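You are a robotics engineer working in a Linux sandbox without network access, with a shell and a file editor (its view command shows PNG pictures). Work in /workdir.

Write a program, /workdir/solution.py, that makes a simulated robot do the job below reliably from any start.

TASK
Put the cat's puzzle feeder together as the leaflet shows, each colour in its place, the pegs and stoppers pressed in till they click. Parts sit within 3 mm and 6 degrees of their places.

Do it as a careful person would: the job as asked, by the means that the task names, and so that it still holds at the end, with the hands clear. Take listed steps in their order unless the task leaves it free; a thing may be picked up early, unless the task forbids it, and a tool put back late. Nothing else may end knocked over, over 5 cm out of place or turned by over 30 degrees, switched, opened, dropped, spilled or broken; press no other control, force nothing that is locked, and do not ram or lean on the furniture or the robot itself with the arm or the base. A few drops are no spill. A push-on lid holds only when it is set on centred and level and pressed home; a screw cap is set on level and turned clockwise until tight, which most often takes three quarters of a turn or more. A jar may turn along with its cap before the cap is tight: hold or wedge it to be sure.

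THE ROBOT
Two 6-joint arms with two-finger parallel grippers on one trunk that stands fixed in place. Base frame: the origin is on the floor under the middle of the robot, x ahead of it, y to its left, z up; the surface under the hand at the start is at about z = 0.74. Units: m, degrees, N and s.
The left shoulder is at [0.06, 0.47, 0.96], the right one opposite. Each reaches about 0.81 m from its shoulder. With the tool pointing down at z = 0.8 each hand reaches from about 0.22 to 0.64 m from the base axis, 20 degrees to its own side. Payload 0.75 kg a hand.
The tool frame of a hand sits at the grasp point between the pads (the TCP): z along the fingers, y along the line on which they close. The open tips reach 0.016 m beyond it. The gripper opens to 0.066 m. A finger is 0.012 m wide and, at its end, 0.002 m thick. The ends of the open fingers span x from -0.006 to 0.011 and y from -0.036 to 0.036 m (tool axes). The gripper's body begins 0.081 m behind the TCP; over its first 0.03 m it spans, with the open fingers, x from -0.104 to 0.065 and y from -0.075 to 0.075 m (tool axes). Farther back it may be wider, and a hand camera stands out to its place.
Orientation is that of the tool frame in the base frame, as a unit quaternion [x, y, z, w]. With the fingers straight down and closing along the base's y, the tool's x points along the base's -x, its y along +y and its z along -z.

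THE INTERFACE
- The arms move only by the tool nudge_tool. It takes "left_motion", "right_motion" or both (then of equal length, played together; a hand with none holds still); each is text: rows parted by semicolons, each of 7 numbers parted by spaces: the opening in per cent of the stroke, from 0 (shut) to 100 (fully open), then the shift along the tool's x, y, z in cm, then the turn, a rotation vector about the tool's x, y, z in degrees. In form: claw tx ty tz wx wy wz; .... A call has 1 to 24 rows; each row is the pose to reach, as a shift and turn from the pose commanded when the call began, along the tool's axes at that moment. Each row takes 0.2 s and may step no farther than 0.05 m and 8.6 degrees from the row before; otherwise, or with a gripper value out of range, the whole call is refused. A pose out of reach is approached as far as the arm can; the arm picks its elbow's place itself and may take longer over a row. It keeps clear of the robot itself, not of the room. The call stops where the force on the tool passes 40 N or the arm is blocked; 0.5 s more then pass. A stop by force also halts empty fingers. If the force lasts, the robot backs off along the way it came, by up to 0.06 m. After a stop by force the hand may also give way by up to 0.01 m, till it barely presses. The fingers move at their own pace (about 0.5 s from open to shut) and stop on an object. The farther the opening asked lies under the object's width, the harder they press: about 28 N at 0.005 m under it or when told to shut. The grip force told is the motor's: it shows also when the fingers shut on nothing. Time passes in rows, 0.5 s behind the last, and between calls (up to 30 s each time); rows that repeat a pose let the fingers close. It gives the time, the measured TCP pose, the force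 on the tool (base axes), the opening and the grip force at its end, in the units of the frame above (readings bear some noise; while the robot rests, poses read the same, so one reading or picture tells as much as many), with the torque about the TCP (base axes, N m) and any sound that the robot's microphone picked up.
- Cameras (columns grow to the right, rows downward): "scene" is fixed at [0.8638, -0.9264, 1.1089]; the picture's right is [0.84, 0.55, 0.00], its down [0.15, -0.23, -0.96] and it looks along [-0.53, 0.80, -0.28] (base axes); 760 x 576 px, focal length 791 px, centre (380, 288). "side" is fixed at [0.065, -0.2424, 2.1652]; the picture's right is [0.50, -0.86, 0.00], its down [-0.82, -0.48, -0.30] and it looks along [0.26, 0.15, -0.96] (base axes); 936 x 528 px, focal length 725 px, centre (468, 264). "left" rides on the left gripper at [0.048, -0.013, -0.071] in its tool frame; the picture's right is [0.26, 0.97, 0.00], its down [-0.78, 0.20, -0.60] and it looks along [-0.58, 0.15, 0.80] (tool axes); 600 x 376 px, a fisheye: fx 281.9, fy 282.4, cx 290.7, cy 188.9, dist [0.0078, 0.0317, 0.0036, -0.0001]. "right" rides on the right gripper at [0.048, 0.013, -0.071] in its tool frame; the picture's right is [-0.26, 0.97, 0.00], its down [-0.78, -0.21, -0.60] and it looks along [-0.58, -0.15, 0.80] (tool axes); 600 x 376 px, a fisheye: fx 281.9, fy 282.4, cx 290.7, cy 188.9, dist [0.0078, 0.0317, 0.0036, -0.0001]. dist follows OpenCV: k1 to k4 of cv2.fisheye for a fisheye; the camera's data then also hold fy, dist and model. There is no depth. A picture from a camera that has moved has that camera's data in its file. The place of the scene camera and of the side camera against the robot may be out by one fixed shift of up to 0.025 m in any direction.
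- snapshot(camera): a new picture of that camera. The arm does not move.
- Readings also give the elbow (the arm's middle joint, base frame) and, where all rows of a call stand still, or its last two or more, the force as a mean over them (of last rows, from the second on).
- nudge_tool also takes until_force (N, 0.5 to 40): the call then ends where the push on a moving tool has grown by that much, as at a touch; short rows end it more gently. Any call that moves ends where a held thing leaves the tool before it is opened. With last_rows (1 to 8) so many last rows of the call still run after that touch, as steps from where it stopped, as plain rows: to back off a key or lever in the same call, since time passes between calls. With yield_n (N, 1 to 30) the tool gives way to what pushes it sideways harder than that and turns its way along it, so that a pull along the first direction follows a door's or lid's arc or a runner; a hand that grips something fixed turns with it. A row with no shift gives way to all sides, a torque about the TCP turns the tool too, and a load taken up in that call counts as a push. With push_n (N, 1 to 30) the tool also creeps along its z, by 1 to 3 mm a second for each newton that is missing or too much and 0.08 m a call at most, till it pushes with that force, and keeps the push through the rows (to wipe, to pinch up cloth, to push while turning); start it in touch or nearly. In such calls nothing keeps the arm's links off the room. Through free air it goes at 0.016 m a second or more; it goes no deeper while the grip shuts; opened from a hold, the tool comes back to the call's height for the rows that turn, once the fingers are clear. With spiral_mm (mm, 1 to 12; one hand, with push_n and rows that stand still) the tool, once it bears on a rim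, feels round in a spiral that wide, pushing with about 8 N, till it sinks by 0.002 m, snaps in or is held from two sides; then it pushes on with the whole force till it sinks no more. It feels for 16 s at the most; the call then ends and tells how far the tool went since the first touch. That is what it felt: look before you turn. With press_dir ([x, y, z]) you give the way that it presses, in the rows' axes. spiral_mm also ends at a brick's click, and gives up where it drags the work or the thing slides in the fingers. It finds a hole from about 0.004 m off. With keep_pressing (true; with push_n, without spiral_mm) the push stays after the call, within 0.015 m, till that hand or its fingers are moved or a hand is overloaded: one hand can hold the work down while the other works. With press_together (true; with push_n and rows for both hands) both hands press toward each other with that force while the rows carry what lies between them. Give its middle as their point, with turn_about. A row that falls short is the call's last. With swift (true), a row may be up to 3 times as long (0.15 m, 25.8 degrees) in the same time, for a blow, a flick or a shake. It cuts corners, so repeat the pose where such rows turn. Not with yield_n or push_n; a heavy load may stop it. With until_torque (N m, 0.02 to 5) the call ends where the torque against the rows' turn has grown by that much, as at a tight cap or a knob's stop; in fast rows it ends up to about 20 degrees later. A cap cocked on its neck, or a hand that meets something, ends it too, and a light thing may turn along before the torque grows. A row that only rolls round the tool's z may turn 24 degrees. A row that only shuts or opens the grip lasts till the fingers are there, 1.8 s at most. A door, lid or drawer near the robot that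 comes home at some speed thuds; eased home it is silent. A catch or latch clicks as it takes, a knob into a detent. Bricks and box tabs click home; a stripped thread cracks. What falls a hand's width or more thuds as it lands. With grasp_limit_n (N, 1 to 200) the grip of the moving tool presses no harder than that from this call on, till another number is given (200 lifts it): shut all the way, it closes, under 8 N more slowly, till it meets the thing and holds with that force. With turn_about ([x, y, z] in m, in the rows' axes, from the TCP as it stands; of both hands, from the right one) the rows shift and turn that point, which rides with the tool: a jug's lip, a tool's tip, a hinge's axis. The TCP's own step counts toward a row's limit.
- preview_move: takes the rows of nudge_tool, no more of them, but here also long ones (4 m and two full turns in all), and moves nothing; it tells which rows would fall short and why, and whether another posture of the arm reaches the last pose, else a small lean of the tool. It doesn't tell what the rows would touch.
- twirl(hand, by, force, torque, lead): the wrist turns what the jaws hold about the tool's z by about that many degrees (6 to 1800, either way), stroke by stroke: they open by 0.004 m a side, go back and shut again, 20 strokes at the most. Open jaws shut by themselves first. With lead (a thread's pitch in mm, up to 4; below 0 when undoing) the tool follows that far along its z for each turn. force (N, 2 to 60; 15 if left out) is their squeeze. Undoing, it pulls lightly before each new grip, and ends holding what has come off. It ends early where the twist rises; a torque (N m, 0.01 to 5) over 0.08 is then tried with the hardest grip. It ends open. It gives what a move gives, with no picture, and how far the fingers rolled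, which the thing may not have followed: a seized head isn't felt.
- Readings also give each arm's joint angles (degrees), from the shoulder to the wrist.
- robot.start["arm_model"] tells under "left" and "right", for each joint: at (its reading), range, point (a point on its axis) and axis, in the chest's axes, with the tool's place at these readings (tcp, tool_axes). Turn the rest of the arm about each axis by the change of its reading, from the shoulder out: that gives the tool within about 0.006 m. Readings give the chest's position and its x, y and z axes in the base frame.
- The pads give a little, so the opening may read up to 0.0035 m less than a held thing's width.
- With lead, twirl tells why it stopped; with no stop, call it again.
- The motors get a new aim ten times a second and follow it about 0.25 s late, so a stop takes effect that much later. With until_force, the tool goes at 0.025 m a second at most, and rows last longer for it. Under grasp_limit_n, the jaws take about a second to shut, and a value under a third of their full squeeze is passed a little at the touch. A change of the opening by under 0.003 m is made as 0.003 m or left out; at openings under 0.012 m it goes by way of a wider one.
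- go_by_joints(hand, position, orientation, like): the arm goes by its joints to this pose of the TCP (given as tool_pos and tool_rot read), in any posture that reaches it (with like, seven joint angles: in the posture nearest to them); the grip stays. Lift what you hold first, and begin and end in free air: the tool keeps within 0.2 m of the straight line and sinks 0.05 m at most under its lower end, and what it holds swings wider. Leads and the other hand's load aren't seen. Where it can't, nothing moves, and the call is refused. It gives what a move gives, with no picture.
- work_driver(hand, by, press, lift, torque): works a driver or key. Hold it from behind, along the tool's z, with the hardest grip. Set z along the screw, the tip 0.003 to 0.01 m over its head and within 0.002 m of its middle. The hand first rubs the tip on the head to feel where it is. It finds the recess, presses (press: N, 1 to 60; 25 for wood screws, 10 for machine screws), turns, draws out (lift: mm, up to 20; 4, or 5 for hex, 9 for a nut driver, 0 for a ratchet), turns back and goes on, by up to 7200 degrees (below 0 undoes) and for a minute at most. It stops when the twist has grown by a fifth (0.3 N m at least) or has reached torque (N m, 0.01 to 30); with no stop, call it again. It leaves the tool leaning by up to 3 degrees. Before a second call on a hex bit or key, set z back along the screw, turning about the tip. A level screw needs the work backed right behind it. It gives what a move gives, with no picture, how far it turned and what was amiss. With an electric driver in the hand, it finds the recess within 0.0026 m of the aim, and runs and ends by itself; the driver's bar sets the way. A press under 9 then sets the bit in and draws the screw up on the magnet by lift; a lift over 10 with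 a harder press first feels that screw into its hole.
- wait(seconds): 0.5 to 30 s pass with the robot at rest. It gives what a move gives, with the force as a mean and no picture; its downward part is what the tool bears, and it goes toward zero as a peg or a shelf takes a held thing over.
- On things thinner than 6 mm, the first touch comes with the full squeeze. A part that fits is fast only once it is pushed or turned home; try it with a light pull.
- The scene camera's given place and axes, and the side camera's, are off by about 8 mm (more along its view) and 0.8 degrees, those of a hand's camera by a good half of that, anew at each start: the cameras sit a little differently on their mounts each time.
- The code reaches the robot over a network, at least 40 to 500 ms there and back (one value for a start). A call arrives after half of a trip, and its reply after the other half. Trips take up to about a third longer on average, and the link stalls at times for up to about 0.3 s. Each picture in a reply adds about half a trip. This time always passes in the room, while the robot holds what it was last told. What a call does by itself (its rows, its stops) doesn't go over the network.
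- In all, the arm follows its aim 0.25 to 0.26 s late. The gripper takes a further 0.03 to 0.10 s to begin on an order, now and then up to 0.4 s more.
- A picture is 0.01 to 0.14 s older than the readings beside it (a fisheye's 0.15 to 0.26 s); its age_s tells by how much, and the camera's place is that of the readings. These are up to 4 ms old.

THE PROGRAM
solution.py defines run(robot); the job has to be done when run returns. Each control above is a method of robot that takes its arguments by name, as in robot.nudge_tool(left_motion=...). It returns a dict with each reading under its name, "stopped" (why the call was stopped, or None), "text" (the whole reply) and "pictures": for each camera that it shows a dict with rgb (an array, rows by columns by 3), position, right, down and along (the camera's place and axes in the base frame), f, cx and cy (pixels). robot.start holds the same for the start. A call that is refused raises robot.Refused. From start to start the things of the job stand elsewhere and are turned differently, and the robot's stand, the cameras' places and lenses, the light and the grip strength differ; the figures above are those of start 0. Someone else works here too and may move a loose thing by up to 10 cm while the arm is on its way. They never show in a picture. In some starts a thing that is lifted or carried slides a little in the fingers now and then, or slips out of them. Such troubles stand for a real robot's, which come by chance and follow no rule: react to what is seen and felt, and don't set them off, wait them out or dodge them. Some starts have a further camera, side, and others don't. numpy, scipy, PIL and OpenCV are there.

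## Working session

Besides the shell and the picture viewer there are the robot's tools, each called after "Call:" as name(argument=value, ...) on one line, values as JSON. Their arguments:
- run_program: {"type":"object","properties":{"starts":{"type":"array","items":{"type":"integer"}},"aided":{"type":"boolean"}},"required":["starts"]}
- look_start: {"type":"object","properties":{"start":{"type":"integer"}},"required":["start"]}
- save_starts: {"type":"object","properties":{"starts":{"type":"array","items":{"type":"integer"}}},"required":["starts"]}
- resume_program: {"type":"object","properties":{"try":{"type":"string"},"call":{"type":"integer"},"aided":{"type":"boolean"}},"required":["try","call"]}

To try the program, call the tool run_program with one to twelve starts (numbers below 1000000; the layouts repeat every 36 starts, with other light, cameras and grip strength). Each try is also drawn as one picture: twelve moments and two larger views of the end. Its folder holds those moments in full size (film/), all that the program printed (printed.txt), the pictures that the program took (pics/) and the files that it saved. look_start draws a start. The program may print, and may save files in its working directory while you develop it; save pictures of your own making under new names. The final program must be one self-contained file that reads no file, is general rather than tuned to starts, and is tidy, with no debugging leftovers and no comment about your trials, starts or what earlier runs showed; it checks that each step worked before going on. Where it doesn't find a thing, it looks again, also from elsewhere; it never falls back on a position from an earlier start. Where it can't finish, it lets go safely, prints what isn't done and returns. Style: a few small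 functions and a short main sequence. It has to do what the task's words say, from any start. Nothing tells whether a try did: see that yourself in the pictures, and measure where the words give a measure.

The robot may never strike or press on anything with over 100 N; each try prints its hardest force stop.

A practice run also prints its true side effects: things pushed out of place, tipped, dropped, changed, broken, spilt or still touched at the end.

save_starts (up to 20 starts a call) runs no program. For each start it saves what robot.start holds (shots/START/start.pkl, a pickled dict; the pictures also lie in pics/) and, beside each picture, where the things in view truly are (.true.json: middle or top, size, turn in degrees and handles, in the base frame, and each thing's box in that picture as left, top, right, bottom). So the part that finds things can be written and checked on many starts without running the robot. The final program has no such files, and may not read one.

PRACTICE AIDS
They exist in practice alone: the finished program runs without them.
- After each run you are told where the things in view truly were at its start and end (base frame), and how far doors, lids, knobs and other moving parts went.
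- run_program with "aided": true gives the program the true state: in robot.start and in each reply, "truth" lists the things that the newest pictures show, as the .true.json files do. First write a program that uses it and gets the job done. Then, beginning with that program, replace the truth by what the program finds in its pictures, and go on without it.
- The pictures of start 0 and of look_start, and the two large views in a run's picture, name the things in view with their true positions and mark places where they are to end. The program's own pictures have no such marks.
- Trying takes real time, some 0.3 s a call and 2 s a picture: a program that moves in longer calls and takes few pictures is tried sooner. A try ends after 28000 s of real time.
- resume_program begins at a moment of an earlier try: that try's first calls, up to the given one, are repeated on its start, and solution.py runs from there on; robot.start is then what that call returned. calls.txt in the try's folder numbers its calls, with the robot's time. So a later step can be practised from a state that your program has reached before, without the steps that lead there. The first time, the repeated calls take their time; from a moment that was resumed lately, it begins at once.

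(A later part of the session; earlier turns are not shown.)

```bash
cd /workdir; ls -R runs/003_start0; cat runs/003_start0/calls.txt; grep -v "^{'name" runs/003_start0/printed.txt | grep -v "^left_\|^chest" | cut -c1-900
```

```text
runs/003_start0:
calls.txt
film
film.png
pics
printed.txt
solution.py

runs/003_start0/film:
00_0s.png
01_0s.png
02_0s.png
03_5s.png
04_5s.png
05_5s.png
06_5s.png
07_5s.png
08_5s.png
09_6s.png
10_6s.png
11_6s.png

runs/003_start0/pics:
000_left.json
000_left.png
000_right.json
000_right.png
000_scene.json
000_scene.png
000_side.json
000_side.png
002_right.json
002_right.png
007_right.json
007_right.png
1 1.2 s nudge_tool
2 1.7 s snapshot
3 3.3 s wait
4 3.7 s preview_move
5 5.1 s go_by_joints
6 5.5 s snapshot
/workdir/runs/003_start0 3.13.15 (main, Aug  5 2026, 12:25:43) [GCC 15.3.0] 2 ['.link', 'solution.py', 'printed.txt', 'pics']
['Refused', 'start']
dict_keys(['stopped', 'text', 'time_s', 'left_tool_pos', 'left_tool_rot', 'left_contact_force', 'left_wrist_torque', 'left_grip_width', 'left_grasp_force', 'left_joint angles', 'left_elbow', 'right_tool_pos', 'right_tool_rot', 'right_contact_force', 'right_wrist_torque', 'right_grip_width', 'right_grasp_force', 'right_joint angles', 'right_elbow', 'chest position', 'chest axes', 'truth', 'pictures', 'arm_model'])
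1.4527332782745361 dict_keys(['stopped', 'text', 'time_s', 'left_tool_pos', 'left_tool_rot', 'left_contact_force', 'left_wrist_torque', 'left_grip_width', 'left_grasp_force', 'left_joint angles', 'left_elbow', 'right_tool_pos', 'right_tool_rot', 'right_contact_force', 'right_wrist_torque', 'right_grip_width', 'right_grasp_force', 'right_joint angles', 'right_elbow', "right joints allow a turn about the tool's z of", 'chest position', 'chest axes', 'truth', 'pictures']) []
time_s: 1.2
right_tool_pos: [0.3461, -0.063, 0.9523]
right_tool_rot: [-0.004, 1.0, -0.003, -0.003]
right_contact_force: [0.7, 2.2, 4.7]
right_wrist_torque: [-0.08, 0.11, -0.03]
right_grip_width: 0.0659
right_grasp_force: 0.1
right_joint angles: [54.9, 30.0, 0.0, 67.3, 0.1, 83.3, 54.3]
right_elbow: [0.176, -0.305, 1.1902]
right joints allow a turn about the tool's z of: [120.0, -230.0]
2.328190565109253 dict_keys(['stopped', 'text', 'taken', 'truth', 'pictures']) ['right']
taken
1.5733635425567627 dict_keys(['stopped', 'text', 'time_s', 'left_tool_pos', 'left_tool_rot', 'left_contact_force', 'left_mean force', 'left_wrist_torque', 'left_grip_width', 'left_grasp_force', 'left_joint angles', 'left_elbow', 'right_tool_pos', 'right_tool_rot', 'right_contact_force', 'right_mean force', 'right_wrist_torque', 'right_grip_width', 'right_grasp_force', 'right_joint angles', 'right_elbow', 'chest position', 'chest axes', 'truth', 'pictures']) []
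time_s: 3.3
right_tool_pos: [0.3459, -0.0633, 0.9513]
right_tool_rot: [-0.004, 1.0, -0.003, -0.003]
right_contact_force: [0.7, 2.1, 3.6]
right_mean force: [1.44, 1.77, 3.78]
right_wrist_torque: [-0.06, 0.13, 0.0]
right_grip_width: 0.0659
right_grasp_force: 0.1
right_joint angles: [54.9, 30.0, 0.0, 67.4, 0.1, 83.2, 54.3]
right_elbow: [0.176, -0.305, 1.1902]
0.6665167808532715 dict_keys(['stopped', 'text', 'right hand would fall short', 'truth', 'pictures'])
right hand would fall short: row 1 (row 1: the arm is stretched; short by 0.183 m and 0.0 degrees; no clear posture reaches the last pose from here)
1.502457857131958 dict_keys(['stopped', 'text', 'time_s', 'left_tool_pos', 'left_tool_rot', 'left_contact_force', 'left_wrist_torque', 'left_grip_width', 'left_grasp_force', 'left_joint angles', 'left_elbow', 'right_tool_pos', 'right_tool_rot', 'right_contact_force', 'right_wrist_torque', 'right_grip_width', 'right_grasp_force', 'right_joint angles', 'right_elbow', 'chest position', 'chest axes', 'truth', 'pictures'])
time_s: 5.1
right_tool_pos: [0.4977, -0.1269, 0.9086]
right_tool_rot: [0.009, 0.997, -0.009, 0.073]
right_contact_force: [-13.5, -10.3, -1.0]
right_wrist_torque: [0.04, 0.17, -0.15]
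right_grip_width: 0.0659
right_grasp_force: 0.1
right_joint angles: [40.4, 40.2, 0.0, 58.2, -6.5, 76.0, 42.6]
right_elbow: [0.2419, -0.315, 1.151]
```

```bash
mkdir -p /workdir/dev && cd /workdir/dev; cat > kin.py <<'E'
import numpy as np
from scipy.spatial.transform import Rotation as Rot
def rx(a): c,s=np.cos(a),np.sin(a); return np.array([[1,0,0],[0,c,-s],[0,s,c]])
def ry(a): c,s=np.cos(a),np.sin(a); return np.array([[c,0,s],[0,1,0],[-s,0,c]])
def rz(a): c,s=np.cos(a),np.sin(a); return np.array([[c,-s,0],[s,c,0],[0,0,1]])
SH={'left':np.array([0.06,0.47,0.96]),'right':np.array([0.06,-0.47,0.96])}
def pose(R,p):
    T=np.eye(4);T[:3,:3]=R;T[:3,3]=p;return T
def fk(hand,q):
    s=-1 if hand=='left' else 1
    R=rz(s*q[0]); R1=R@ry(q[1]); e=SH[hand]+R1@[0.06,0,0.3]
    R2=R1@ry(q[2]); w=e+R2@[0,0,0.3]
    R3=R2@rz(s*q[3])@ry(q[4])@rz(s*q[5])
    return pose(R3,w+R3@[0,0,0.1997])
def ik(hand,T,flip=False):
    s=-1 if hand=='left' else 1
    w=T[:3,3]-0.1997*T[:3,2]-SH[hand]
    q0=np.arctan2(w[1],w[0]); r=np.hypot(w[0],w[1]); d=np.hypot(r,w[2]); L=np.hypot(.06,.3)
    c=(d*d-L*L-.09)/(2*L*.3)
    if abs(c)>1: return None
    b=np.arccos(c); off=np.arctan2(.06,.3)
    q1=np.arctan2(r,w[2])-np.arctan2(.3*np.sin(b),L+.3*np.cos(b))-off; q2=b+off
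    M=(rz(q0)@ry(q1+q2)).T@T[:3,:3]
    q4=np.arccos(np.clip(M[2,2],-1,1)); q3=np.arctan2(M[1,2],M[0,2]); q5=np.arctan2(M[2,1],-M[2,0])
    return np.array([s*q0,q1,q2,s*q3,q4,s*q5])
def reading(r,h):
    return pose(Rot.from_quat(r[h+'_tool_rot']).as_matrix(),r[h+'_tool_pos'])
def joints(r,h):
    return np.radians(np.delete(r[h+'_joint angles'],2))
def aim(az,tilt,roll=0):
    "tool pointing down, leaning by tilt toward azimuth az; roll 0: camera on the near side"
    az,tilt,roll=np.radians([az,tilt,roll])
    return rz(az)@ry(np.pi-tilt)@rz(roll)
if __name__=='__main__':
    import pickle
    for i in range(4):
        s=pickle.load(open(f'../shots/{i}/start.pkl','rb'))
        for h in SH:
            q=np.radians(np.delete(s['arm_model'][h]['at'],2)); T=reading(s,h); F=fk(h,q)
            print(h,np.round((F-T)[:3,3]*1000,2),np.round(np.degrees(Rot.from_matrix(F[:3,:3]@T[:3,:3].T).as_rotvec()),2),np.round(np.degrees(ik(h,T)-q),2))
            p=s['pictures'][h]; C=pose(np.array([p['right'],p['down'],p['along']]).T,p['position'])
            if i<2: print(np.round(np.linalg.inv(F)@C,4)[:3].tolist())
E
python3 kin.py
cat > ../solution.py <<'E'
import sys, time, pickle
sys.path.insert(0,'/workdir/dev')
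from kin import *
def run(robot):
    log=[]
    def shot(h,p,az,tilt,roll=0,grip=None):
        T=pose(aim(az,tilt,roll),p)
        if ik(h,T) is None: print('no ik',h,p); return
        t0=time.time()
        try: r=robot.go_by_joints(hand=h,position=list(p),orientation=Rot.from_matrix(T[:3,:3]).as_quat().tolist())
        except robot.Refused as e: print('refused',p,e); return
        t1=time.time()
        if grip is not None: r=robot.nudge_tool(**{h+'_motion':f'{grip} 0 0 0 0 0 0'})
        r=robot.wait(seconds=0.5)
        t2=time.time()
        s=robot.snapshot(camera=h)
        print(h,p,r['time_s'],round(t1-t0,1),round(t2-t1,1),round(time.time()-t2,1),np.round(np.degrees(joints(r,h)-ik(h,T)),2),r[h+'_contact_force'])
        log.append(dict(h=h,T=T,r=r,pic=s['pictures'][h]))
    shot('left',[0.25,0.4,1.0],0,0)
    shot('right',[0.35,-0.1,0.95],0,0)
    shot('right',[0.42,-0.08,0.86],20,10)
    shot('right',[0.50,-0.12,0.84],40,25)
    shot('right',[0.50,-0.02,0.84],40,40)
    shot('right',[0.38,-0.02,0.84],50,10)
    shot('right',[0.38,-0.14,0.83],0,0)
    shot('right',[0.42,-0.14,0.85],0,0,90)
    shot('right',[0.42,-0.14,0.85],0,0,-90)
    shot('right',[0.45,-0.14,0.88],30,30,170)
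    shot('right',[0.42,-0.10,0.88],30,-10,0)
    shot('right',[0.62,-0.15,0.95],10,35)
    shot('right',[0.35,-0.36,0.95],0,0)
    shot('right',[0.36,-0.35,0.83],0,0)
    shot('right',[0.50,-0.35,0.83],0,0)
    shot('right',[0.50,-0.35,0.83],0,0,0,0)
    shot('right',[0.50,-0.35,0.83],0,0,0,30)
    shot('right',[0.3,-0.4,1.0],0,0,0,100)
    shot('left',[0.35,0.25,0.97],0,0)
    shot('left',[0.38,0.28,0.87],0,0)
    shot('left',[0.48,0.27,0.88],0,0)
    shot('left',[0.52,0.18,0.85],-30,10)
    shot('left',[0.33,0.25,0.82],0,0)
    shot('left',[0.30,0.10,0.82],-30,0)
    shot('left',[0.40,0.05,0.85],-40,10)
    shot('left',[0.50,0.02,0.86],-40,35)
    shot('left',[0.40,-0.05,0.86],-50,30)
    shot('left',[0.40,0.05,0.88],-40,10,90)
    shot('left',[0.40,0.05,0.88],-40,10,-90)
    shot('left',[0.35,0.1,0.95],0,0,0,0)
    pickle.dump(log,open('log.pkl','wb'))
E
```

```text
left [ 0.32 -0.19  0.09] [ 0.03  0.05 -0.09] [-0.01 -0.12  0.16  0.01 -0.1   0.09]
[[0.2576, -0.7754, -0.5766, 0.0493], [0.9663, 0.2063, 0.154, -0.0118], [-0.0005, -0.5967, 0.8024, -0.0704]]
right [ 0.2   0.08 -0.26] [0.07 0.09 0.06] [ 0.06 -0.04  0.02 -0.11  0.03  0.13]
[[-0.256, -0.7755, -0.577, 0.0494], [0.9667, -0.2057, -0.1524, 0.012], [-0.0006, -0.5968, 0.8024, -0.0713]]
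left [ 0.05 -0.2   0.03] [-0.03 -0.01 -0.05] [-0.01 -0.01  0.02 -0.02  0.02  0.04]
[[0.2562, -0.7755, -0.5771, 0.0481], [0.9666, 0.2071, 0.1509, -0.0117], [0.0026, -0.5964, 0.8026, -0.0707]]
right [-0.11  0.34 -0.02] [0.   0.1  0.12] [-0.   -0.13  0.22 -0.08 -0.14  0.1 ]
[[-0.2573, -0.7751, -0.5771, 0.0489], [0.9663, -0.2048, -0.1556, 0.0132], [0.0024, -0.5976, 0.8018, -0.0715]]
left [ 0.05 -0.29 -0.03] [-0.01  0.1  -0.01] [ 0.02 -0.09  0.11 -0.09 -0.08  0.04]
right [ 0.32  0.54 -0.02] [-0.02  0.01  0.07] [-0.01 -0.14  0.2   0.   -0.08  0.05]
left [ 0.3  -0.07  0.12] [0.05 0.04 0.  ] [ 0.   -0.09  0.12  0.02 -0.08  0.  ]
right [ 0.15  0.35 -0.08] [ 0.05  0.01 -0.02] [ 0.   -0.07  0.11 -0.03  0.   -0.01]
```

Call:
run_program(starts=[0,3,16,24])

```text
start 0: the program ran to its end; ended at 123 s after 94 calls; force stops 0; side effects: none; picture: runs/004_start0/film.png
truly, at the start (base frame, m): puzzle feeder base middle [0.445, -0.056, 0.763], turned -89.0 degrees; wavy fence middle [0.365, -0.302, 0.771], turned -89.0 degrees; wavy fence middle [0.365, -0.348, 0.771], turned -89.0 degrees; wavy fence middle [0.366, -0.394, 0.771], turned -89.0 degrees; treat well middle [0.472, 0.359, 0.767], turned -180.0 degrees; treat well middle [0.293, 0.17, 0.767], turned -148.0 degrees; treat well middle [0.298, 0.313, 0.767], turned -101.0 degrees; knob cover middle [0.568, 0.159, 0.766], turned 62.0 degrees; knob cover middle [0.388, 0.236, 0.766], turned 161.0 degrees; knob cover middle [0.591, 0.343, 0.761], turned -99.0 degrees; forked post middle [0.464, 0.309, 0.794], turned -89.0 degrees; forked post middle [0.465, 0.249, 0.794], turned -89.0 degrees; treat drum middle [0.574, 0.247, 0.771], turned 170.0 degrees; tall peg middle [0.484, -0.464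, 0.761], turned -92.0 degrees; short peg middle [0.367, -0.573, 0.749], turned 75.0 degrees; tall peg middle [0.293, -0.287, 0.761], turned 58.0 degrees
truly, at the end (base frame, m): puzzle feeder base middle [0.378, -0.033, 0.763], turned -81.0 degrees; wavy fence middle [0.334, -0.288, 0.771], turned -80.0 degrees; wavy fence middle [0.342, -0.333, 0.771], turned -80.0 degrees; wavy fence middle [0.349, -0.379, 0.771], turned -80.0 degrees; treat well middle [0.345, 0.382, 0.767], turned -171.0 degrees; treat well middle [0.196, 0.168, 0.767], turned -139.0 degrees; treat well middle [0.196, 0.31, 0.767], turned -96.0 degrees; knob cover middle [0.469, 0.197, 0.766], turned 70.0 degrees; knob cover middle [0.28, 0.247, 0.766], turned 169.0 degrees; knob cover middle [0.574, 0.341, 0.754], turned -89.0 degrees; forked post middle [0.342, 0.331, 0.794], turned -80.0 degrees; forked post middle [0.351, 0.272, 0.794], turned -80.0 degrees; treat drum middle [0.461, 0.285, 0.771], turned 179.0 degrees; tall peg middle [0.502, -0.605, 0.749], turned -82.0 degrees; short peg middle [0.367, -0.573, 0.749], turned 75.0 degrees; tall peg middle [0.261, -0.284, 0.761], turned 67.0 degrees
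.4, 5.2, -0.3]
right [0.5, -0.02, 0.84] 17.4 2.1 3.0 2.7 [ 0.21  0.71  0.66 -0.31  0.82  0.16] [-7.2, -9.6, 3.5]
right [0.38, -0.02, 0.84] 21.4 2.5 1.8 4.9 [-0.09  1.79  0.92 -0.3  -0.15  0.35] [0.4, -1.4, -3.4]
right [0.38, -0.14, 0.83] 25.0 2.0 1.5 2.8 [ 0.12  1.75  0.01  0.    0.04 -0.38] [6.9, 8.7, -4.0]
right [0.42, -0.14, 0.85] 29.1 3.8 2.4 3.2 [ 0.29  0.5   1.04  0.1  -0.34 -0.31] [-8.3, -8.0, 0.6]
right [0.42, -0.14, 0.85] 34.6 5.5 2.6 3.4 [0.19 0.7  0.54 0.1  0.16 0.29] [-4.6, -3.9, 1.8]
right [0.45, -0.14, 0.88] 39.2 3.4 2.0 4.7 [-0.1   1.8  -0.08  0.07  0.39  0.5 ] [8.0, 7.1, -3.2]
right [0.42, -0.1, 0.88] 44.6 5.2 1.4 4.0 [-0.3   0.74  0.64 -0.14  0.14 -0.46] [-7.6, -9.3, 0.0]
right [0.62, -0.15, 0.95] 48.6 3.0 1.6 4.0 [ 0.03  2.44 -0.1   0.56  0.82 -0.81] [12.0, 8.1, -0.7]
right [0.35, -0.36, 0.95] 52.9 3.4 3.3 3.1 [ 0.23  1.34 -0.28  0.1   0.23  0.13] [7.8, 4.1, -0.9]
right [0.36, -0.35, 0.83] 56.4 1.9 1.4 3.4 [-0.4   0.47 -0.3   0.1   0.34 -0.7 ] [1.2, 0.1, 3.1]
right [0.5, -0.35, 0.83] 60.1 3.1 1.3 2.7 [0.14 0.64 0.56 0.1  0.3  0.04] [-9.7, -2.5, 1.7]
right [0.5, -0.35, 0.83] 64.8 1.3 4.1 3.4 [0.14 0.74 0.46 0.1  0.1  0.04] [-6.7, -1.6, 2.0]
right [0.5, -0.35, 0.83] 69.2 1.4 3.9 2.7 [0.14 0.74 0.36 0.   0.1  0.04] [-7.2, -1.7, 2.1]
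right [0.3, -0.4, 1.0] 74.7 3.7 3.8 2.9 [-0.16  0.84  0.    0.2   0.05 -0.16] [6.1, 3.5, 1.8]
left [0.35, 0.25, 0.97] 78.5 3.8 1.7 5.2 [-0.38  0.58  0.67  0.    0.35 -0.48] [-6.4, 6.2, -1.5]
left [0.38, 0.28, 0.87] 81.9 2.3 2.1 2.9 [ 0.2   0.45 -0.09  0.    0.24  0.3 ] [1.4, -1.9, 4.5]
left [0.48, 0.27, 0.88] 85.6 3.5 2.3 2.7 [0.24 0.57 0.77 0.1  0.06 0.24] [-10.1, 4.2, 0.4]
left [0.52, 0.18, 0.85] 89.0 2.3 1.5 3.0 [ 0.02  0.66  0.72  0.19  0.41 -0.  ] [-10.1, 6.1, 1.7]
left [0.33, 0.25, 0.82] 93.0 6.6 3.8 3.4 [-0.37 -0.42 -2.37 -0.9  -1.61 -1.37] [19.6, -11.9, 10.3]
left [0.3, 0.1, 0.82] 96.6 4.5 2.5 2.4 [-0.03  0.44  0.81 -0.2  -0.25  0.57] [-5.4, 8.2, 1.1]
left [0.4, 0.05, 0.85] 100.1 2.2 1.5 2.2 [0.14 0.7  0.74 0.1  0.24 0.13] [-5.8, 8.1, 2.0]
left [0.5, 0.02, 0.86] 103.7 2.5 1.4 2.1 [0.2  0.7  0.89 0.06 0.48 0.08] [-8.2, 9.8, 2.0]
left [0.4, -0.05, 0.86] 107.2 1.8 1.6 2.6 [ 0.38  0.55  1.07 -0.19  0.05  0.16] [-7.3, 11.7, 1.2]
left [0.4, 0.05, 0.88] 111.3 2.9 1.2 1.9 [ 0.24  2.1   0.08  0.1  -0.11  0.03] [7.5, -10.8, -4.2]
left [0.4, 0.05, 0.88] 116.7 4.4 2.0 2.1 [ 0.24  1.9   0.28 -0.    0.09 -0.47] [5.7, -7.8, -2.6]
left [0.35, 0.1, 0.95] 122.0 2.5 2.5 2.8 [0.09 1.74 0.15 0.1  0.11 0.19] [6.1, -8.4, -0.4]

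start 3: the program ran to its end; ended at 95 s after 94 calls; force stops 0; side effects: none; picture: runs/004_start3/film.png
truly, at the start (base frame, m): puzzle feeder base middle [0.456, 0.028, 0.763], turned -89.0 degrees; wavy fence middle [0.373, -0.217, 0.771], turned -89.0 degrees; wavy fence middle [0.374, -0.263, 0.771], turned -89.0 degrees; wavy fence middle [0.374, -0.309, 0.771], turned -89.0 degrees; treat well middle [0.483, 0.458, 0.764], turned 7.0 degrees; treat well middle [0.323, 0.322, 0.767], turned -89.0 degrees; treat well middle [0.323, 0.242, 0.767], turned -89.0 degrees; knob cover middle [0.404, 0.42, 0.766], turned -16.0 degrees; knob cover middle [0.385, 0.32, 0.766], turned -4.0 degrees; knob cover middle [0.31, 0.4, 0.766], turned 14.0 degrees; forked post middle [0.477, 0.394, 0.794], turned -89.0 degrees; forked post middle [0.478, 0.334, 0.794], turned -89.0 degrees; treat drum middle [0.552, 0.339, 0.777], turned -89.0 degrees; tall peg middle [0.302, -0.311, 0.761], turned 155.0 degrees; short peg middle [0.473, -0.165, 0.761], turned 128.0 degrees; tall peg middle [0.518, -0.175, 0.761], turned -85.0 degrees
truly, at the end (base frame, m): puzzle feeder base middle [0.456, 0.028, 0.763], turned -89.0 degrees; wavy fence middle [0.373, -0.217, 0.771], turned -89.0 degrees; wavy fence middle [0.374, -0.263, 0.771], turned -89.0 degrees; wavy fence middle [0.374, -0.309, 0.771], turned -89.0 degrees; treat well middle [0.483, 0.458, 0.764], turned 7.0 degrees; treat well middle [0.323, 0.322, 0.767], turned -89.0 degrees; treat well middle [0.323, 0.242, 0.767], turned -89.0 degrees; knob cover middle [0.404, 0.42, 0.766], turned -16.0 degrees; knob cover middle [0.385, 0.32, 0.766], turned -4.0 degrees; knob cover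 middle [0.31, 0.4, 0.766], turned 14.0 degrees; forked post middle [0.477, 0.394, 0.794], turned -89.0 degrees; forked post middle [0.478, 0.334, 0.794], turned -89.0 degrees; treat drum middle [0.552, 0.339, 0.777], turned -89.0 degrees; tall peg middle [0.302, -0.311, 0.761], turned 155.0 degrees; short peg middle [0.473, -0.165, 0.761], turned 128.0 degrees; tall peg middle [0.518, -0.175, 0.761], turned -85.0 degrees
, -0.02, 0.84] 13.0 2.4 2.0 2.7 [ 0.21  0.71  0.56  0.09  0.82 -0.34] [-7.2, -7.5, 2.4]
right [0.38, -0.02, 0.84] 15.9 2.8 1.6 3.9 [-0.09  1.79  0.42 -0.2   0.25  0.25] [-0.6, -2.2, -2.8]
right [0.38, -0.14, 0.83] 18.7 2.4 1.7 2.4 [ 0.12  1.85  0.21  0.   -0.26 -0.28] [9.0, 9.0, -4.3]
right [0.42, -0.14, 0.85] 22.0 2.6 1.8 4.2 [ 0.19  0.6   0.74  0.2   0.06 -0.51] [-8.4, -7.1, 1.6]
right [0.42, -0.14, 0.85] 26.5 4.9 1.4 2.4 [ 0.19  0.8   0.44 -0.1   0.06  0.29] [-5.3, -4.7, 0.9]
right [0.45, -0.14, 0.88] 30.2 3.4 3.1 2.4 [-0.1   1.8   0.02 -0.43  0.29  1.  ] [6.9, 6.6, -3.4]
right [0.42, -0.1, 0.88] 34.7 3.9 1.2 4.4 [-0.3   0.74  0.54 -0.04  0.14 -0.56] [-11.2, -12.0, -0.8]
right [0.62, -0.15, 0.95] 37.6 2.0 1.2 2.6 [ 0.03  2.34 -0.    0.46  0.42 -0.21] [14.8, 9.6, -1.8]
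right [0.35, -0.36, 0.95] 41.1 5.3 2.3 2.6 [ 0.33  1.04  0.22 -0.1  -0.07  0.03] [7.5, 4.6, 1.2]
right [0.36, -0.35, 0.83] 43.7 1.9 2.3 2.4 [-0.2   0.27  0.1  -0.1  -0.06 -0.4 ] [0.9, 0.4, 4.3]
right [0.5, -0.35, 0.83] 46.6 2.1 2.7 2.7 [ 0.24  0.54  0.96 -0.1  -0.2   0.24] [-9.6, -2.1, 1.0]
right [0.5, -0.35, 0.83] 50.0 1.1 3.0 2.4 [ 0.14  0.64  0.66  0.1  -0.1  -0.06] [-4.9, -1.2, 1.3]
right [0.5, -0.35, 0.83] 54.1 1.9 4.0 2.8 [ 0.14  0.64  0.66  0.3  -0.2  -0.06] [2.0, 1.3, -0.5]
right [0.3, -0.4, 1.0] 58.7 2.8 3.5 2.3 [-0.16  0.84  0.1   0.1  -0.15 -0.16] [2.3, 1.8, 0.5]
left [0.35, 0.25, 0.97] 61.6 2.1 1.1 3.5 [-0.18  0.38  0.77  0.    0.35 -0.38] [-6.3, 6.3, -2.4]
left [0.38, 0.28, 0.87] 64.1 2.5 1.1 2.5 [ 0.3   0.55 -0.19  0.    0.24  0.4 ] [1.2, -1.6, 3.8]
left [0.48, 0.27, 0.88] 66.8 2.0 2.0 3.4 [ 0.24  0.57  0.77 -0.1   0.06  0.34] [-10.9, 3.6, 0.5]
left [0.52, 0.18, 0.85] 69.3 1.8 1.3 2.9 [0.12 0.86 0.52 0.09 0.71 0.1 ] [-11.6, 7.2, 2.2]
left [0.33, 0.25, 0.82] 72.4 3.6 1.2 3.6 [-0.27  1.38  0.03  0.1  -0.01 -0.37] [7.8, -5.1, -4.0]
left [0.3, 0.1, 0.82] 75.1 2.9 1.4 2.7 [-0.13  0.54  0.61  0.1   0.15  0.07] [-5.8, 9.0, 1.5]
left [0.4, 0.05, 0.85] 77.7 1.7 1.4 3.5 [0.14 0.8  0.54 0.   0.34 0.43] [-8.2, 10.3, 1.9]
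left [0.5, 0.02, 0.86] 80.5 2.0 1.4 3.1 [0.2  0.6  0.89 0.16 0.08 0.08] [-6.3, 6.1, 2.0]
left [0.4, -0.05, 0.86] 82.9 1.6 1.3 3.6 [ 0.28  0.75  0.77  0.01  0.15 -0.14] [-6.8, 10.7, 0.8]
left [0.4, 0.05, 0.88] 86.2 2.7 1.2 2.5 [ 0.34  2.2  -0.02 -0.3   0.19  0.23] [6.4, -9.6, -2.9]
left [0.4, 0.05, 0.88] 90.8 4.7 2.3 2.1 [ 0.24  2.    0.18 -0.1  -0.11 -0.37] [9.4, -11.9, -2.1]
left [0.35, 0.1, 0.95] 94.8 1.8 2.1 2.8 [ 0.09  1.74  0.35 -0.1  -0.29  0.19] [5.1, -7.2, -0.8]

start 16: the program ran to its end; ended at 123 s after 94 calls; force stops 0; side effects: none; picture: runs/004_start16/film.png
truly, at the start (base frame, m): puzzle feeder base middle [0.455, -0.062, 0.763], turned -90.0 degrees; wavy fence middle [0.368, -0.305, 0.771], turned -90.0 degrees; wavy fence middle [0.368, -0.351, 0.771], turned -90.0 degrees; wavy fence middle [0.368, -0.397, 0.771], turned -90.0 degrees; treat well middle [0.345, 0.354, 0.767], turned 94.0 degrees; treat well middle [0.326, 0.234, 0.767], turned -90.0 degrees; treat well middle [0.326, 0.154, 0.767], turned -90.0 degrees; knob cover middle [0.415, 0.265, 0.766], turned -16.0 degrees; knob cover middle [0.401, 0.154, 0.766], turned -90.0 degrees; knob cover middle [0.481, 0.374, 0.76], turned 13.0 degrees; forked post middle [0.482, 0.303, 0.794], turned -90.0 degrees; forked post middle [0.481, 0.243, 0.794], turned -90.0 degrees; treat drum middle [0.606, 0.329, 0.769], turned -27.0 degrees; tall peg middle [0.3, -0.302, 0.761], turned 40.0 degrees; short peg middle [0.477, -0.47, 0.761], turned 49.0 degrees; tall peg middle [0.39, -0.519, 0.749], turned -68.0 degrees
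truly, at the end (base frame, m): puzzle feeder base middle [0.377, -0.034, 0.763], turned -80.0 degrees; wavy fence middle [0.334, -0.289, 0.771], turned -80.0 degrees; wavy fence middle [0.342, -0.334, 0.771], turned -80.0 degrees; wavy fence middle [0.35, -0.38, 0.771], turned -80.0 degrees; treat well middle [0.2, 0.357, 0.767], turned 103.0 degrees; treat well middle [0.201, 0.235, 0.767], turned -81.0 degrees; treat well middle [0.215, 0.156, 0.767], turned -81.0 degrees; knob cover middle [0.285, 0.28, 0.766], turned -8.0 degrees; knob cover middle [0.288, 0.169, 0.766], turned -81.0 degrees; knob cover middle [0.387, 0.414, 0.757], turned -146.0 degrees; forked post middle [0.342, 0.33, 0.794], turned -80.0 degrees; forked post middle [0.351, 0.271, 0.794], turned -80.0 degrees; treat drum middle [0.559, 0.513, 0.759], turned -22.0 degrees; tall peg middle [0.264, -0.301, 0.761], turned -130.0 degrees; short peg middle [0.469, -0.434, 0.761], turned -121.0 degrees; tall peg middle [0.39, -0.519, 0.749], turned -68.0 degrees
0.5, -0.02, 0.84] 17.2 3.2 2.6 2.5 [ 0.11  0.71  0.66 -0.01  0.62 -0.14] [-4.5, -6.2, 3.0]
right [0.38, -0.02, 0.84] 21.1 3.3 1.6 4.3 [-0.09  1.79  0.72 -0.1   0.15  0.05] [1.5, 1.1, -3.2]
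right [0.38, -0.14, 0.83] 24.7 2.3 1.3 3.4 [ 0.12  1.85 -0.09 -0.1   0.04 -0.38] [7.8, 7.6, -5.1]
right [0.42, -0.14, 0.85] 29.0 3.4 2.8 3.5 [ 0.09  0.6   0.74  0.1  -0.14 -0.31] [-5.7, -4.9, 0.8]
right [0.42, -0.14, 0.85] 34.5 5.2 2.5 3.9 [ 0.09  0.7   0.54 -0.1   0.16  0.59] [-7.4, -6.7, 0.4]
right [0.45, -0.14, 0.88] 39.2 3.8 2.1 5.2 [-0.1   1.7   0.22 -0.73 -0.01  1.1 ] [7.8, 6.9, -3.4]
right [0.42, -0.1, 0.88] 44.6 5.3 1.9 4.3 [-0.4   0.74  0.74 -0.04  0.04 -0.46] [-12.2, -11.6, -0.2]
right [0.62, -0.15, 0.95] 48.6 2.2 1.9 3.6 [ 0.13  2.34  0.1   0.26  0.32 -0.31] [14.8, 9.1, -0.8]
right [0.35, -0.36, 0.95] 52.9 3.3 2.5 3.4 [ 0.43  1.24  0.02 -0.1   0.03  0.33] [7.0, 5.1, -0.7]
right [0.36, -0.35, 0.83] 56.4 2.0 1.5 3.7 [-0.4   0.37 -0.2  -0.1   0.34 -0.5 ] [1.6, -1.2, 3.2]
right [0.5, -0.35, 0.83] 60.2 2.9 1.3 3.0 [0.24 0.54 0.76 0.   0.1  0.24] [-10.4, -2.2, 1.6]
right [0.5, -0.35, 0.83] 64.9 1.4 4.2 3.5 [0.14 0.64 0.56 0.1  0.2  0.24] [-10.0, -3.2, 2.4]
right [0.5, -0.35, 0.83] 69.2 1.3 3.5 4.6 [ 0.14  0.64  0.46  0.1  -0.1   0.24] [-1.8, -0.5, 1.9]
right [0.3, -0.4, 1.0] 74.7 3.2 3.3 4.3 [-0.36  0.84  0.1   0.1   0.15 -0.26] [4.9, 0.8, 0.4]
left [0.35, 0.25, 0.97] 78.4 2.5 2.3 3.6 [-0.28  0.38  0.87  0.1   0.25 -0.58] [-6.7, 6.8, -2.0]
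left [0.38, 0.28, 0.87] 81.8 3.5 3.1 3.1 [ 0.2   0.45 -0.19  0.1   0.34  0.  ] [1.3, -1.9, 4.1]
left [0.48, 0.27, 0.88] 85.6 2.3 1.3 4.5 [ 0.24  0.57  0.87  0.1  -0.04  0.14] [-9.9, 4.4, -0.4]
left [0.52, 0.18, 0.85] 89.0 2.2 2.2 3.1 [ 0.02  0.56  0.92  0.09 -0.09  0.1 ] [-10.0, 6.8, 0.9]
left [0.33, 0.25, 0.82] 93.1 5.4 5.2 3.1 [ 0.03 -0.32 -2.47 -0.7  -1.51 -1.27] [17.4, -12.6, 10.3]
left [0.3, 0.1, 0.82] 96.6 4.5 1.8 2.5 [-0.13  0.54  0.71  0.1   0.15  0.37] [-6.2, 8.0, 1.4]
left [0.4, 0.05, 0.85] 100.3 2.8 1.4 2.1 [0.14 0.7  0.84 0.2  0.14 0.33] [-8.9, 9.9, 1.3]
left [0.5, 0.02, 0.86] 103.9 2.1 2.2 2.4 [0.2  0.6  0.99 0.26 0.48 0.28] [-8.9, 8.0, 2.8]
left [0.4, -0.05, 0.86] 107.2 1.7 1.5 1.8 [ 0.38  0.65  0.97 -0.29 -0.05  0.16] [-6.1, 10.5, 1.7]
left [0.4, 0.05, 0.88] 111.4 3.1 2.0 2.0 [ 0.34  2.2  -0.02 -0.1   0.19  0.03] [5.2, -9.4, -3.6]
left [0.4, 0.05, 0.88] 116.9 4.4 1.2 2.7 [ 0.34  2.    0.18 -0.    0.29 -0.27] [2.5, -4.2, -2.7]
left [0.35, 0.1, 0.95] 122.0 1.9 2.6 2.2 [0.09 1.74 0.25 0.1  0.11 0.19] [4.7, -7.9, -1.0]

start 24: the program ran to its end; ended at 129 s after 94 calls; force stops 0; side effects: none; picture: runs/004_start24/film.png
truly, at the start (base frame, m): puzzle feeder base middle [0.455, -0.06, 0.763], turned -90.0 degrees; wavy fence middle [0.37, -0.304, 0.771], turned -90.0 degrees; wavy fence middle [0.37, -0.35, 0.771], turned -90.0 degrees; wavy fence middle [0.37, -0.396, 0.771], turned -90.0 degrees; treat well middle [0.337, 0.148, 0.767], turned -12.0 degrees; treat well middle [0.424, 0.156, 0.767], turned 58.0 degrees; treat well middle [0.308, 0.066, 0.767], turned 76.0 degrees; knob cover middle [0.4, 0.235, 0.766], turned -90.0 degrees; knob cover middle [0.593, 0.172, 0.766], turned -88.0 degrees; knob cover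 middle [0.411, 0.374, 0.761], turned 10.0 degrees; forked post middle [0.48, 0.305, 0.794], turned -90.0 degrees; forked post middle [0.48, 0.245, 0.794], turned -90.0 degrees; treat drum middle [0.735, 0.337, 0.759], turned 93.0 degrees; tall peg middle [0.353, -0.437, 0.761], turned 97.0 degrees; short peg middle [0.492, -0.512, 0.749], turned -25.0 degrees; tall peg middle [0.605, -0.378, 0.758], turned 27.0 degrees
truly, at the end (base frame, m): puzzle feeder base middle [0.455, -0.06, 0.763], turned -90.0 degrees; wavy fence middle [0.37, -0.304, 0.771], turned -90.0 degrees; wavy fence middle [0.37, -0.35, 0.771], turned -90.0 degrees; wavy fence middle [0.37, -0.396, 0.771], turned -90.0 degrees; treat well middle [0.337, 0.148, 0.767], turned -12.0 degrees; treat well middle [0.424, 0.156, 0.767], turned 58.0 degrees; treat well middle [0.308, 0.066, 0.767], turned 76.0 degrees; knob cover middle [0.4, 0.235, 0.766], turned -90.0 degrees; knob cover middle [0.593, 0.172, 0.766], turned -88.0 degrees; knob cover middle [0.411, 0.374, 0.761], turned 10.0 degrees; forked post middle [0.48, 0.305, 0.794], turned -90.0 degrees; forked post middle [0.48, 0.245, 0.794], turned -90.0 degrees; treat drum middle [0.735, 0.337, 0.759], turned 93.0 degrees; tall peg middle [0.353, -0.437, 0.761], turned 97.0 degrees; short peg middle [0.492, -0.512, 0.749], turned -25.0 degrees; tall peg middle [0.605, -0.378, 0.758], turned 27.0 degrees
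 -0.02, 0.84] 18.4 2.5 3.1 2.8 [ 0.11  0.61  0.76  0.39  0.52 -0.44] [-7.6, -9.1, 1.7]
right [0.38, -0.02, 0.84] 22.5 3.6 1.7 4.4 [-0.09  1.69  0.72  0.    0.25  0.05] [-2.7, -4.1, -2.5]
right [0.38, -0.14, 0.83] 26.4 3.1 1.4 3.3 [ 0.22  1.85  0.21  0.   -0.16 -0.48] [8.7, 8.9, -4.0]
right [0.42, -0.14, 0.85] 30.8 3.6 2.3 3.5 [ 0.19  0.5   0.94  0.1  -0.14 -0.51] [-7.0, -5.8, 1.5]
right [0.42, -0.14, 0.85] 36.4 4.8 2.6 3.0 [ 0.09  0.8   0.54 -0.2  -0.14  0.49] [0.8, 1.2, 1.3]
right [0.45, -0.14, 0.88] 41.3 4.3 1.6 4.5 [ 0.    1.8   0.02 -0.13 -0.01  0.4 ] [8.0, 7.9, -3.5]
right [0.42, -0.1, 0.88] 46.8 5.8 2.0 3.9 [-0.3   0.54  1.04  0.06 -0.36 -0.36] [-9.1, -9.7, -0.6]
right [0.62, -0.15, 0.95] 50.9 3.5 1.7 4.1 [-0.07  2.34  0.1   0.36  0.52 -0.71] [10.1, 7.4, -1.7]
right [0.35, -0.36, 0.95] 55.4 3.6 2.8 3.6 [ 0.13  1.14  0.02  0.    0.13 -0.07] [9.0, 2.9, 0.4]
right [0.36, -0.35, 0.83] 59.1 2.1 1.5 3.9 [-0.3   0.27 -0.2   0.1   0.24 -0.1 ] [2.4, -0.8, 3.5]
right [0.5, -0.35, 0.83] 63.0 2.5 1.6 3.0 [ 0.24  0.54  0.86 -0.1   0.    0.44] [-10.2, -2.3, 1.3]
right [0.5, -0.35, 0.83] 67.9 1.5 4.4 3.3 [0.14 0.64 0.56 0.   0.3  0.04] [-5.8, -3.1, 1.3]
right [0.5, -0.35, 0.83] 72.7 1.5 4.8 3.0 [0.14 0.64 0.46 0.   0.   0.04] [-2.8, -0.5, 1.5]
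right [0.3, -0.4, 1.0] 78.5 3.0 5.1 3.2 [-0.26  0.84  0.1   0.2   0.05 -0.36] [7.9, 2.8, 2.7]
left [0.35, 0.25, 0.97] 82.4 2.6 3.6 3.1 [-0.28  0.38  0.77  0.1   0.15 -0.28] [-5.6, 5.6, -2.8]
left [0.38, 0.28, 0.87] 86.1 2.9 1.7 3.9 [ 0.2   0.45 -0.09  0.2   0.14  0.3 ] [2.1, -1.2, 2.1]
left [0.48, 0.27, 0.88] 89.9 2.3 1.5 3.4 [ 0.24  0.57  0.87  0.1  -0.04  0.34] [-9.3, 3.8, 1.0]
left [0.52, 0.18, 0.85] 93.5 1.9 2.4 3.2 [0.02 0.66 0.82 0.29 0.21 0.2 ] [-10.5, 6.1, 2.3]
left [0.33, 0.25, 0.82] 97.8 3.5 2.8 3.6 [-0.17  1.48 -0.07 -0.1   0.09  0.03] [6.8, -4.5, -4.2]
left [0.3, 0.1, 0.82] 101.6 2.7 1.9 2.5 [-0.03  0.54  0.61  0.1   0.25  0.07] [-5.8, 8.5, 1.8]
left [0.4, 0.05, 0.85] 105.3 2.3 2.4 2.6 [0.04 0.6  0.84 0.3  0.04 0.03] [-8.1, 10.1, 1.0]
left [0.5, 0.02, 0.86] 109.1 2.0 1.6 2.2 [ 0.2   0.8   0.59 -0.04 -0.02 -0.02] [-0.4, 1.1, 2.5]
left [0.4, -0.05, 0.86] 112.7 2.4 1.3 2.3 [ 0.28  0.65  0.87 -0.19  0.05  0.16] [-7.5, 12.2, 1.1]
left [0.4, 0.05, 0.88] 117.2 2.8 1.9 2.0 [ 0.24  2.2  -0.12 -0.1   0.09  0.43] [8.8, -11.7, -3.8]
left [0.4, 0.05, 0.88] 122.7 3.6 1.2 2.5 [ 0.24  2.    0.28  0.1  -0.01 -0.57] [7.4, -10.0, -2.2]
left [0.35, 0.1, 0.95] 128.2 2.0 3.0 2.2 [-0.01  1.74  0.25  0.2  -0.19  0.09] [8.1, -10.3, -0.8]
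```

```bash
cd /workdir; ls runs
```

```text
003_start0
004_start0
004_start16
004_start24
004_start3
```

```bash
cd /workdir/dev; cat > sheet.py <<'E'
import cv2,numpy as np
def sheet(ims,path,cols=3,scale=1,labels=None):
    ims=[cv2.resize(np.ascontiguousarray(i[...,::-1]),None,fx=scale,fy=scale,interpolation=cv2.INTER_CUBIC) for i in ims]
    H=max(i.shape[0] for i in ims);W=max(i.shape[1] for i in ims)
    out=np.zeros((H*((len(ims)+cols-1)//cols),W*cols,3),'u1')
    for k,i in enumerate(ims):
        if labels is not None: cv2.putText(i,str(labels[k]),(4,16),0,0.5,(0,255,255),1,cv2.LINE_AA)
        out[k//cols*H:k//cols*H+i.shape[0],k%cols*W:k%cols*W+i.shape[1]]=i
    cv2.imwrite(path,out)
E
python3 -c "
import pickle
from sheet import *
L=pickle.load(open('../runs/004_start24/log.pkl','rb'))
print(len(L))
idx=[1,2,3,4,6,7,11,12,13,15,18,20]
sheet([L[i]['pic']['rgb'] for i in idx],'../pics/a.png',labels=idx)
"
```

```text
30
```

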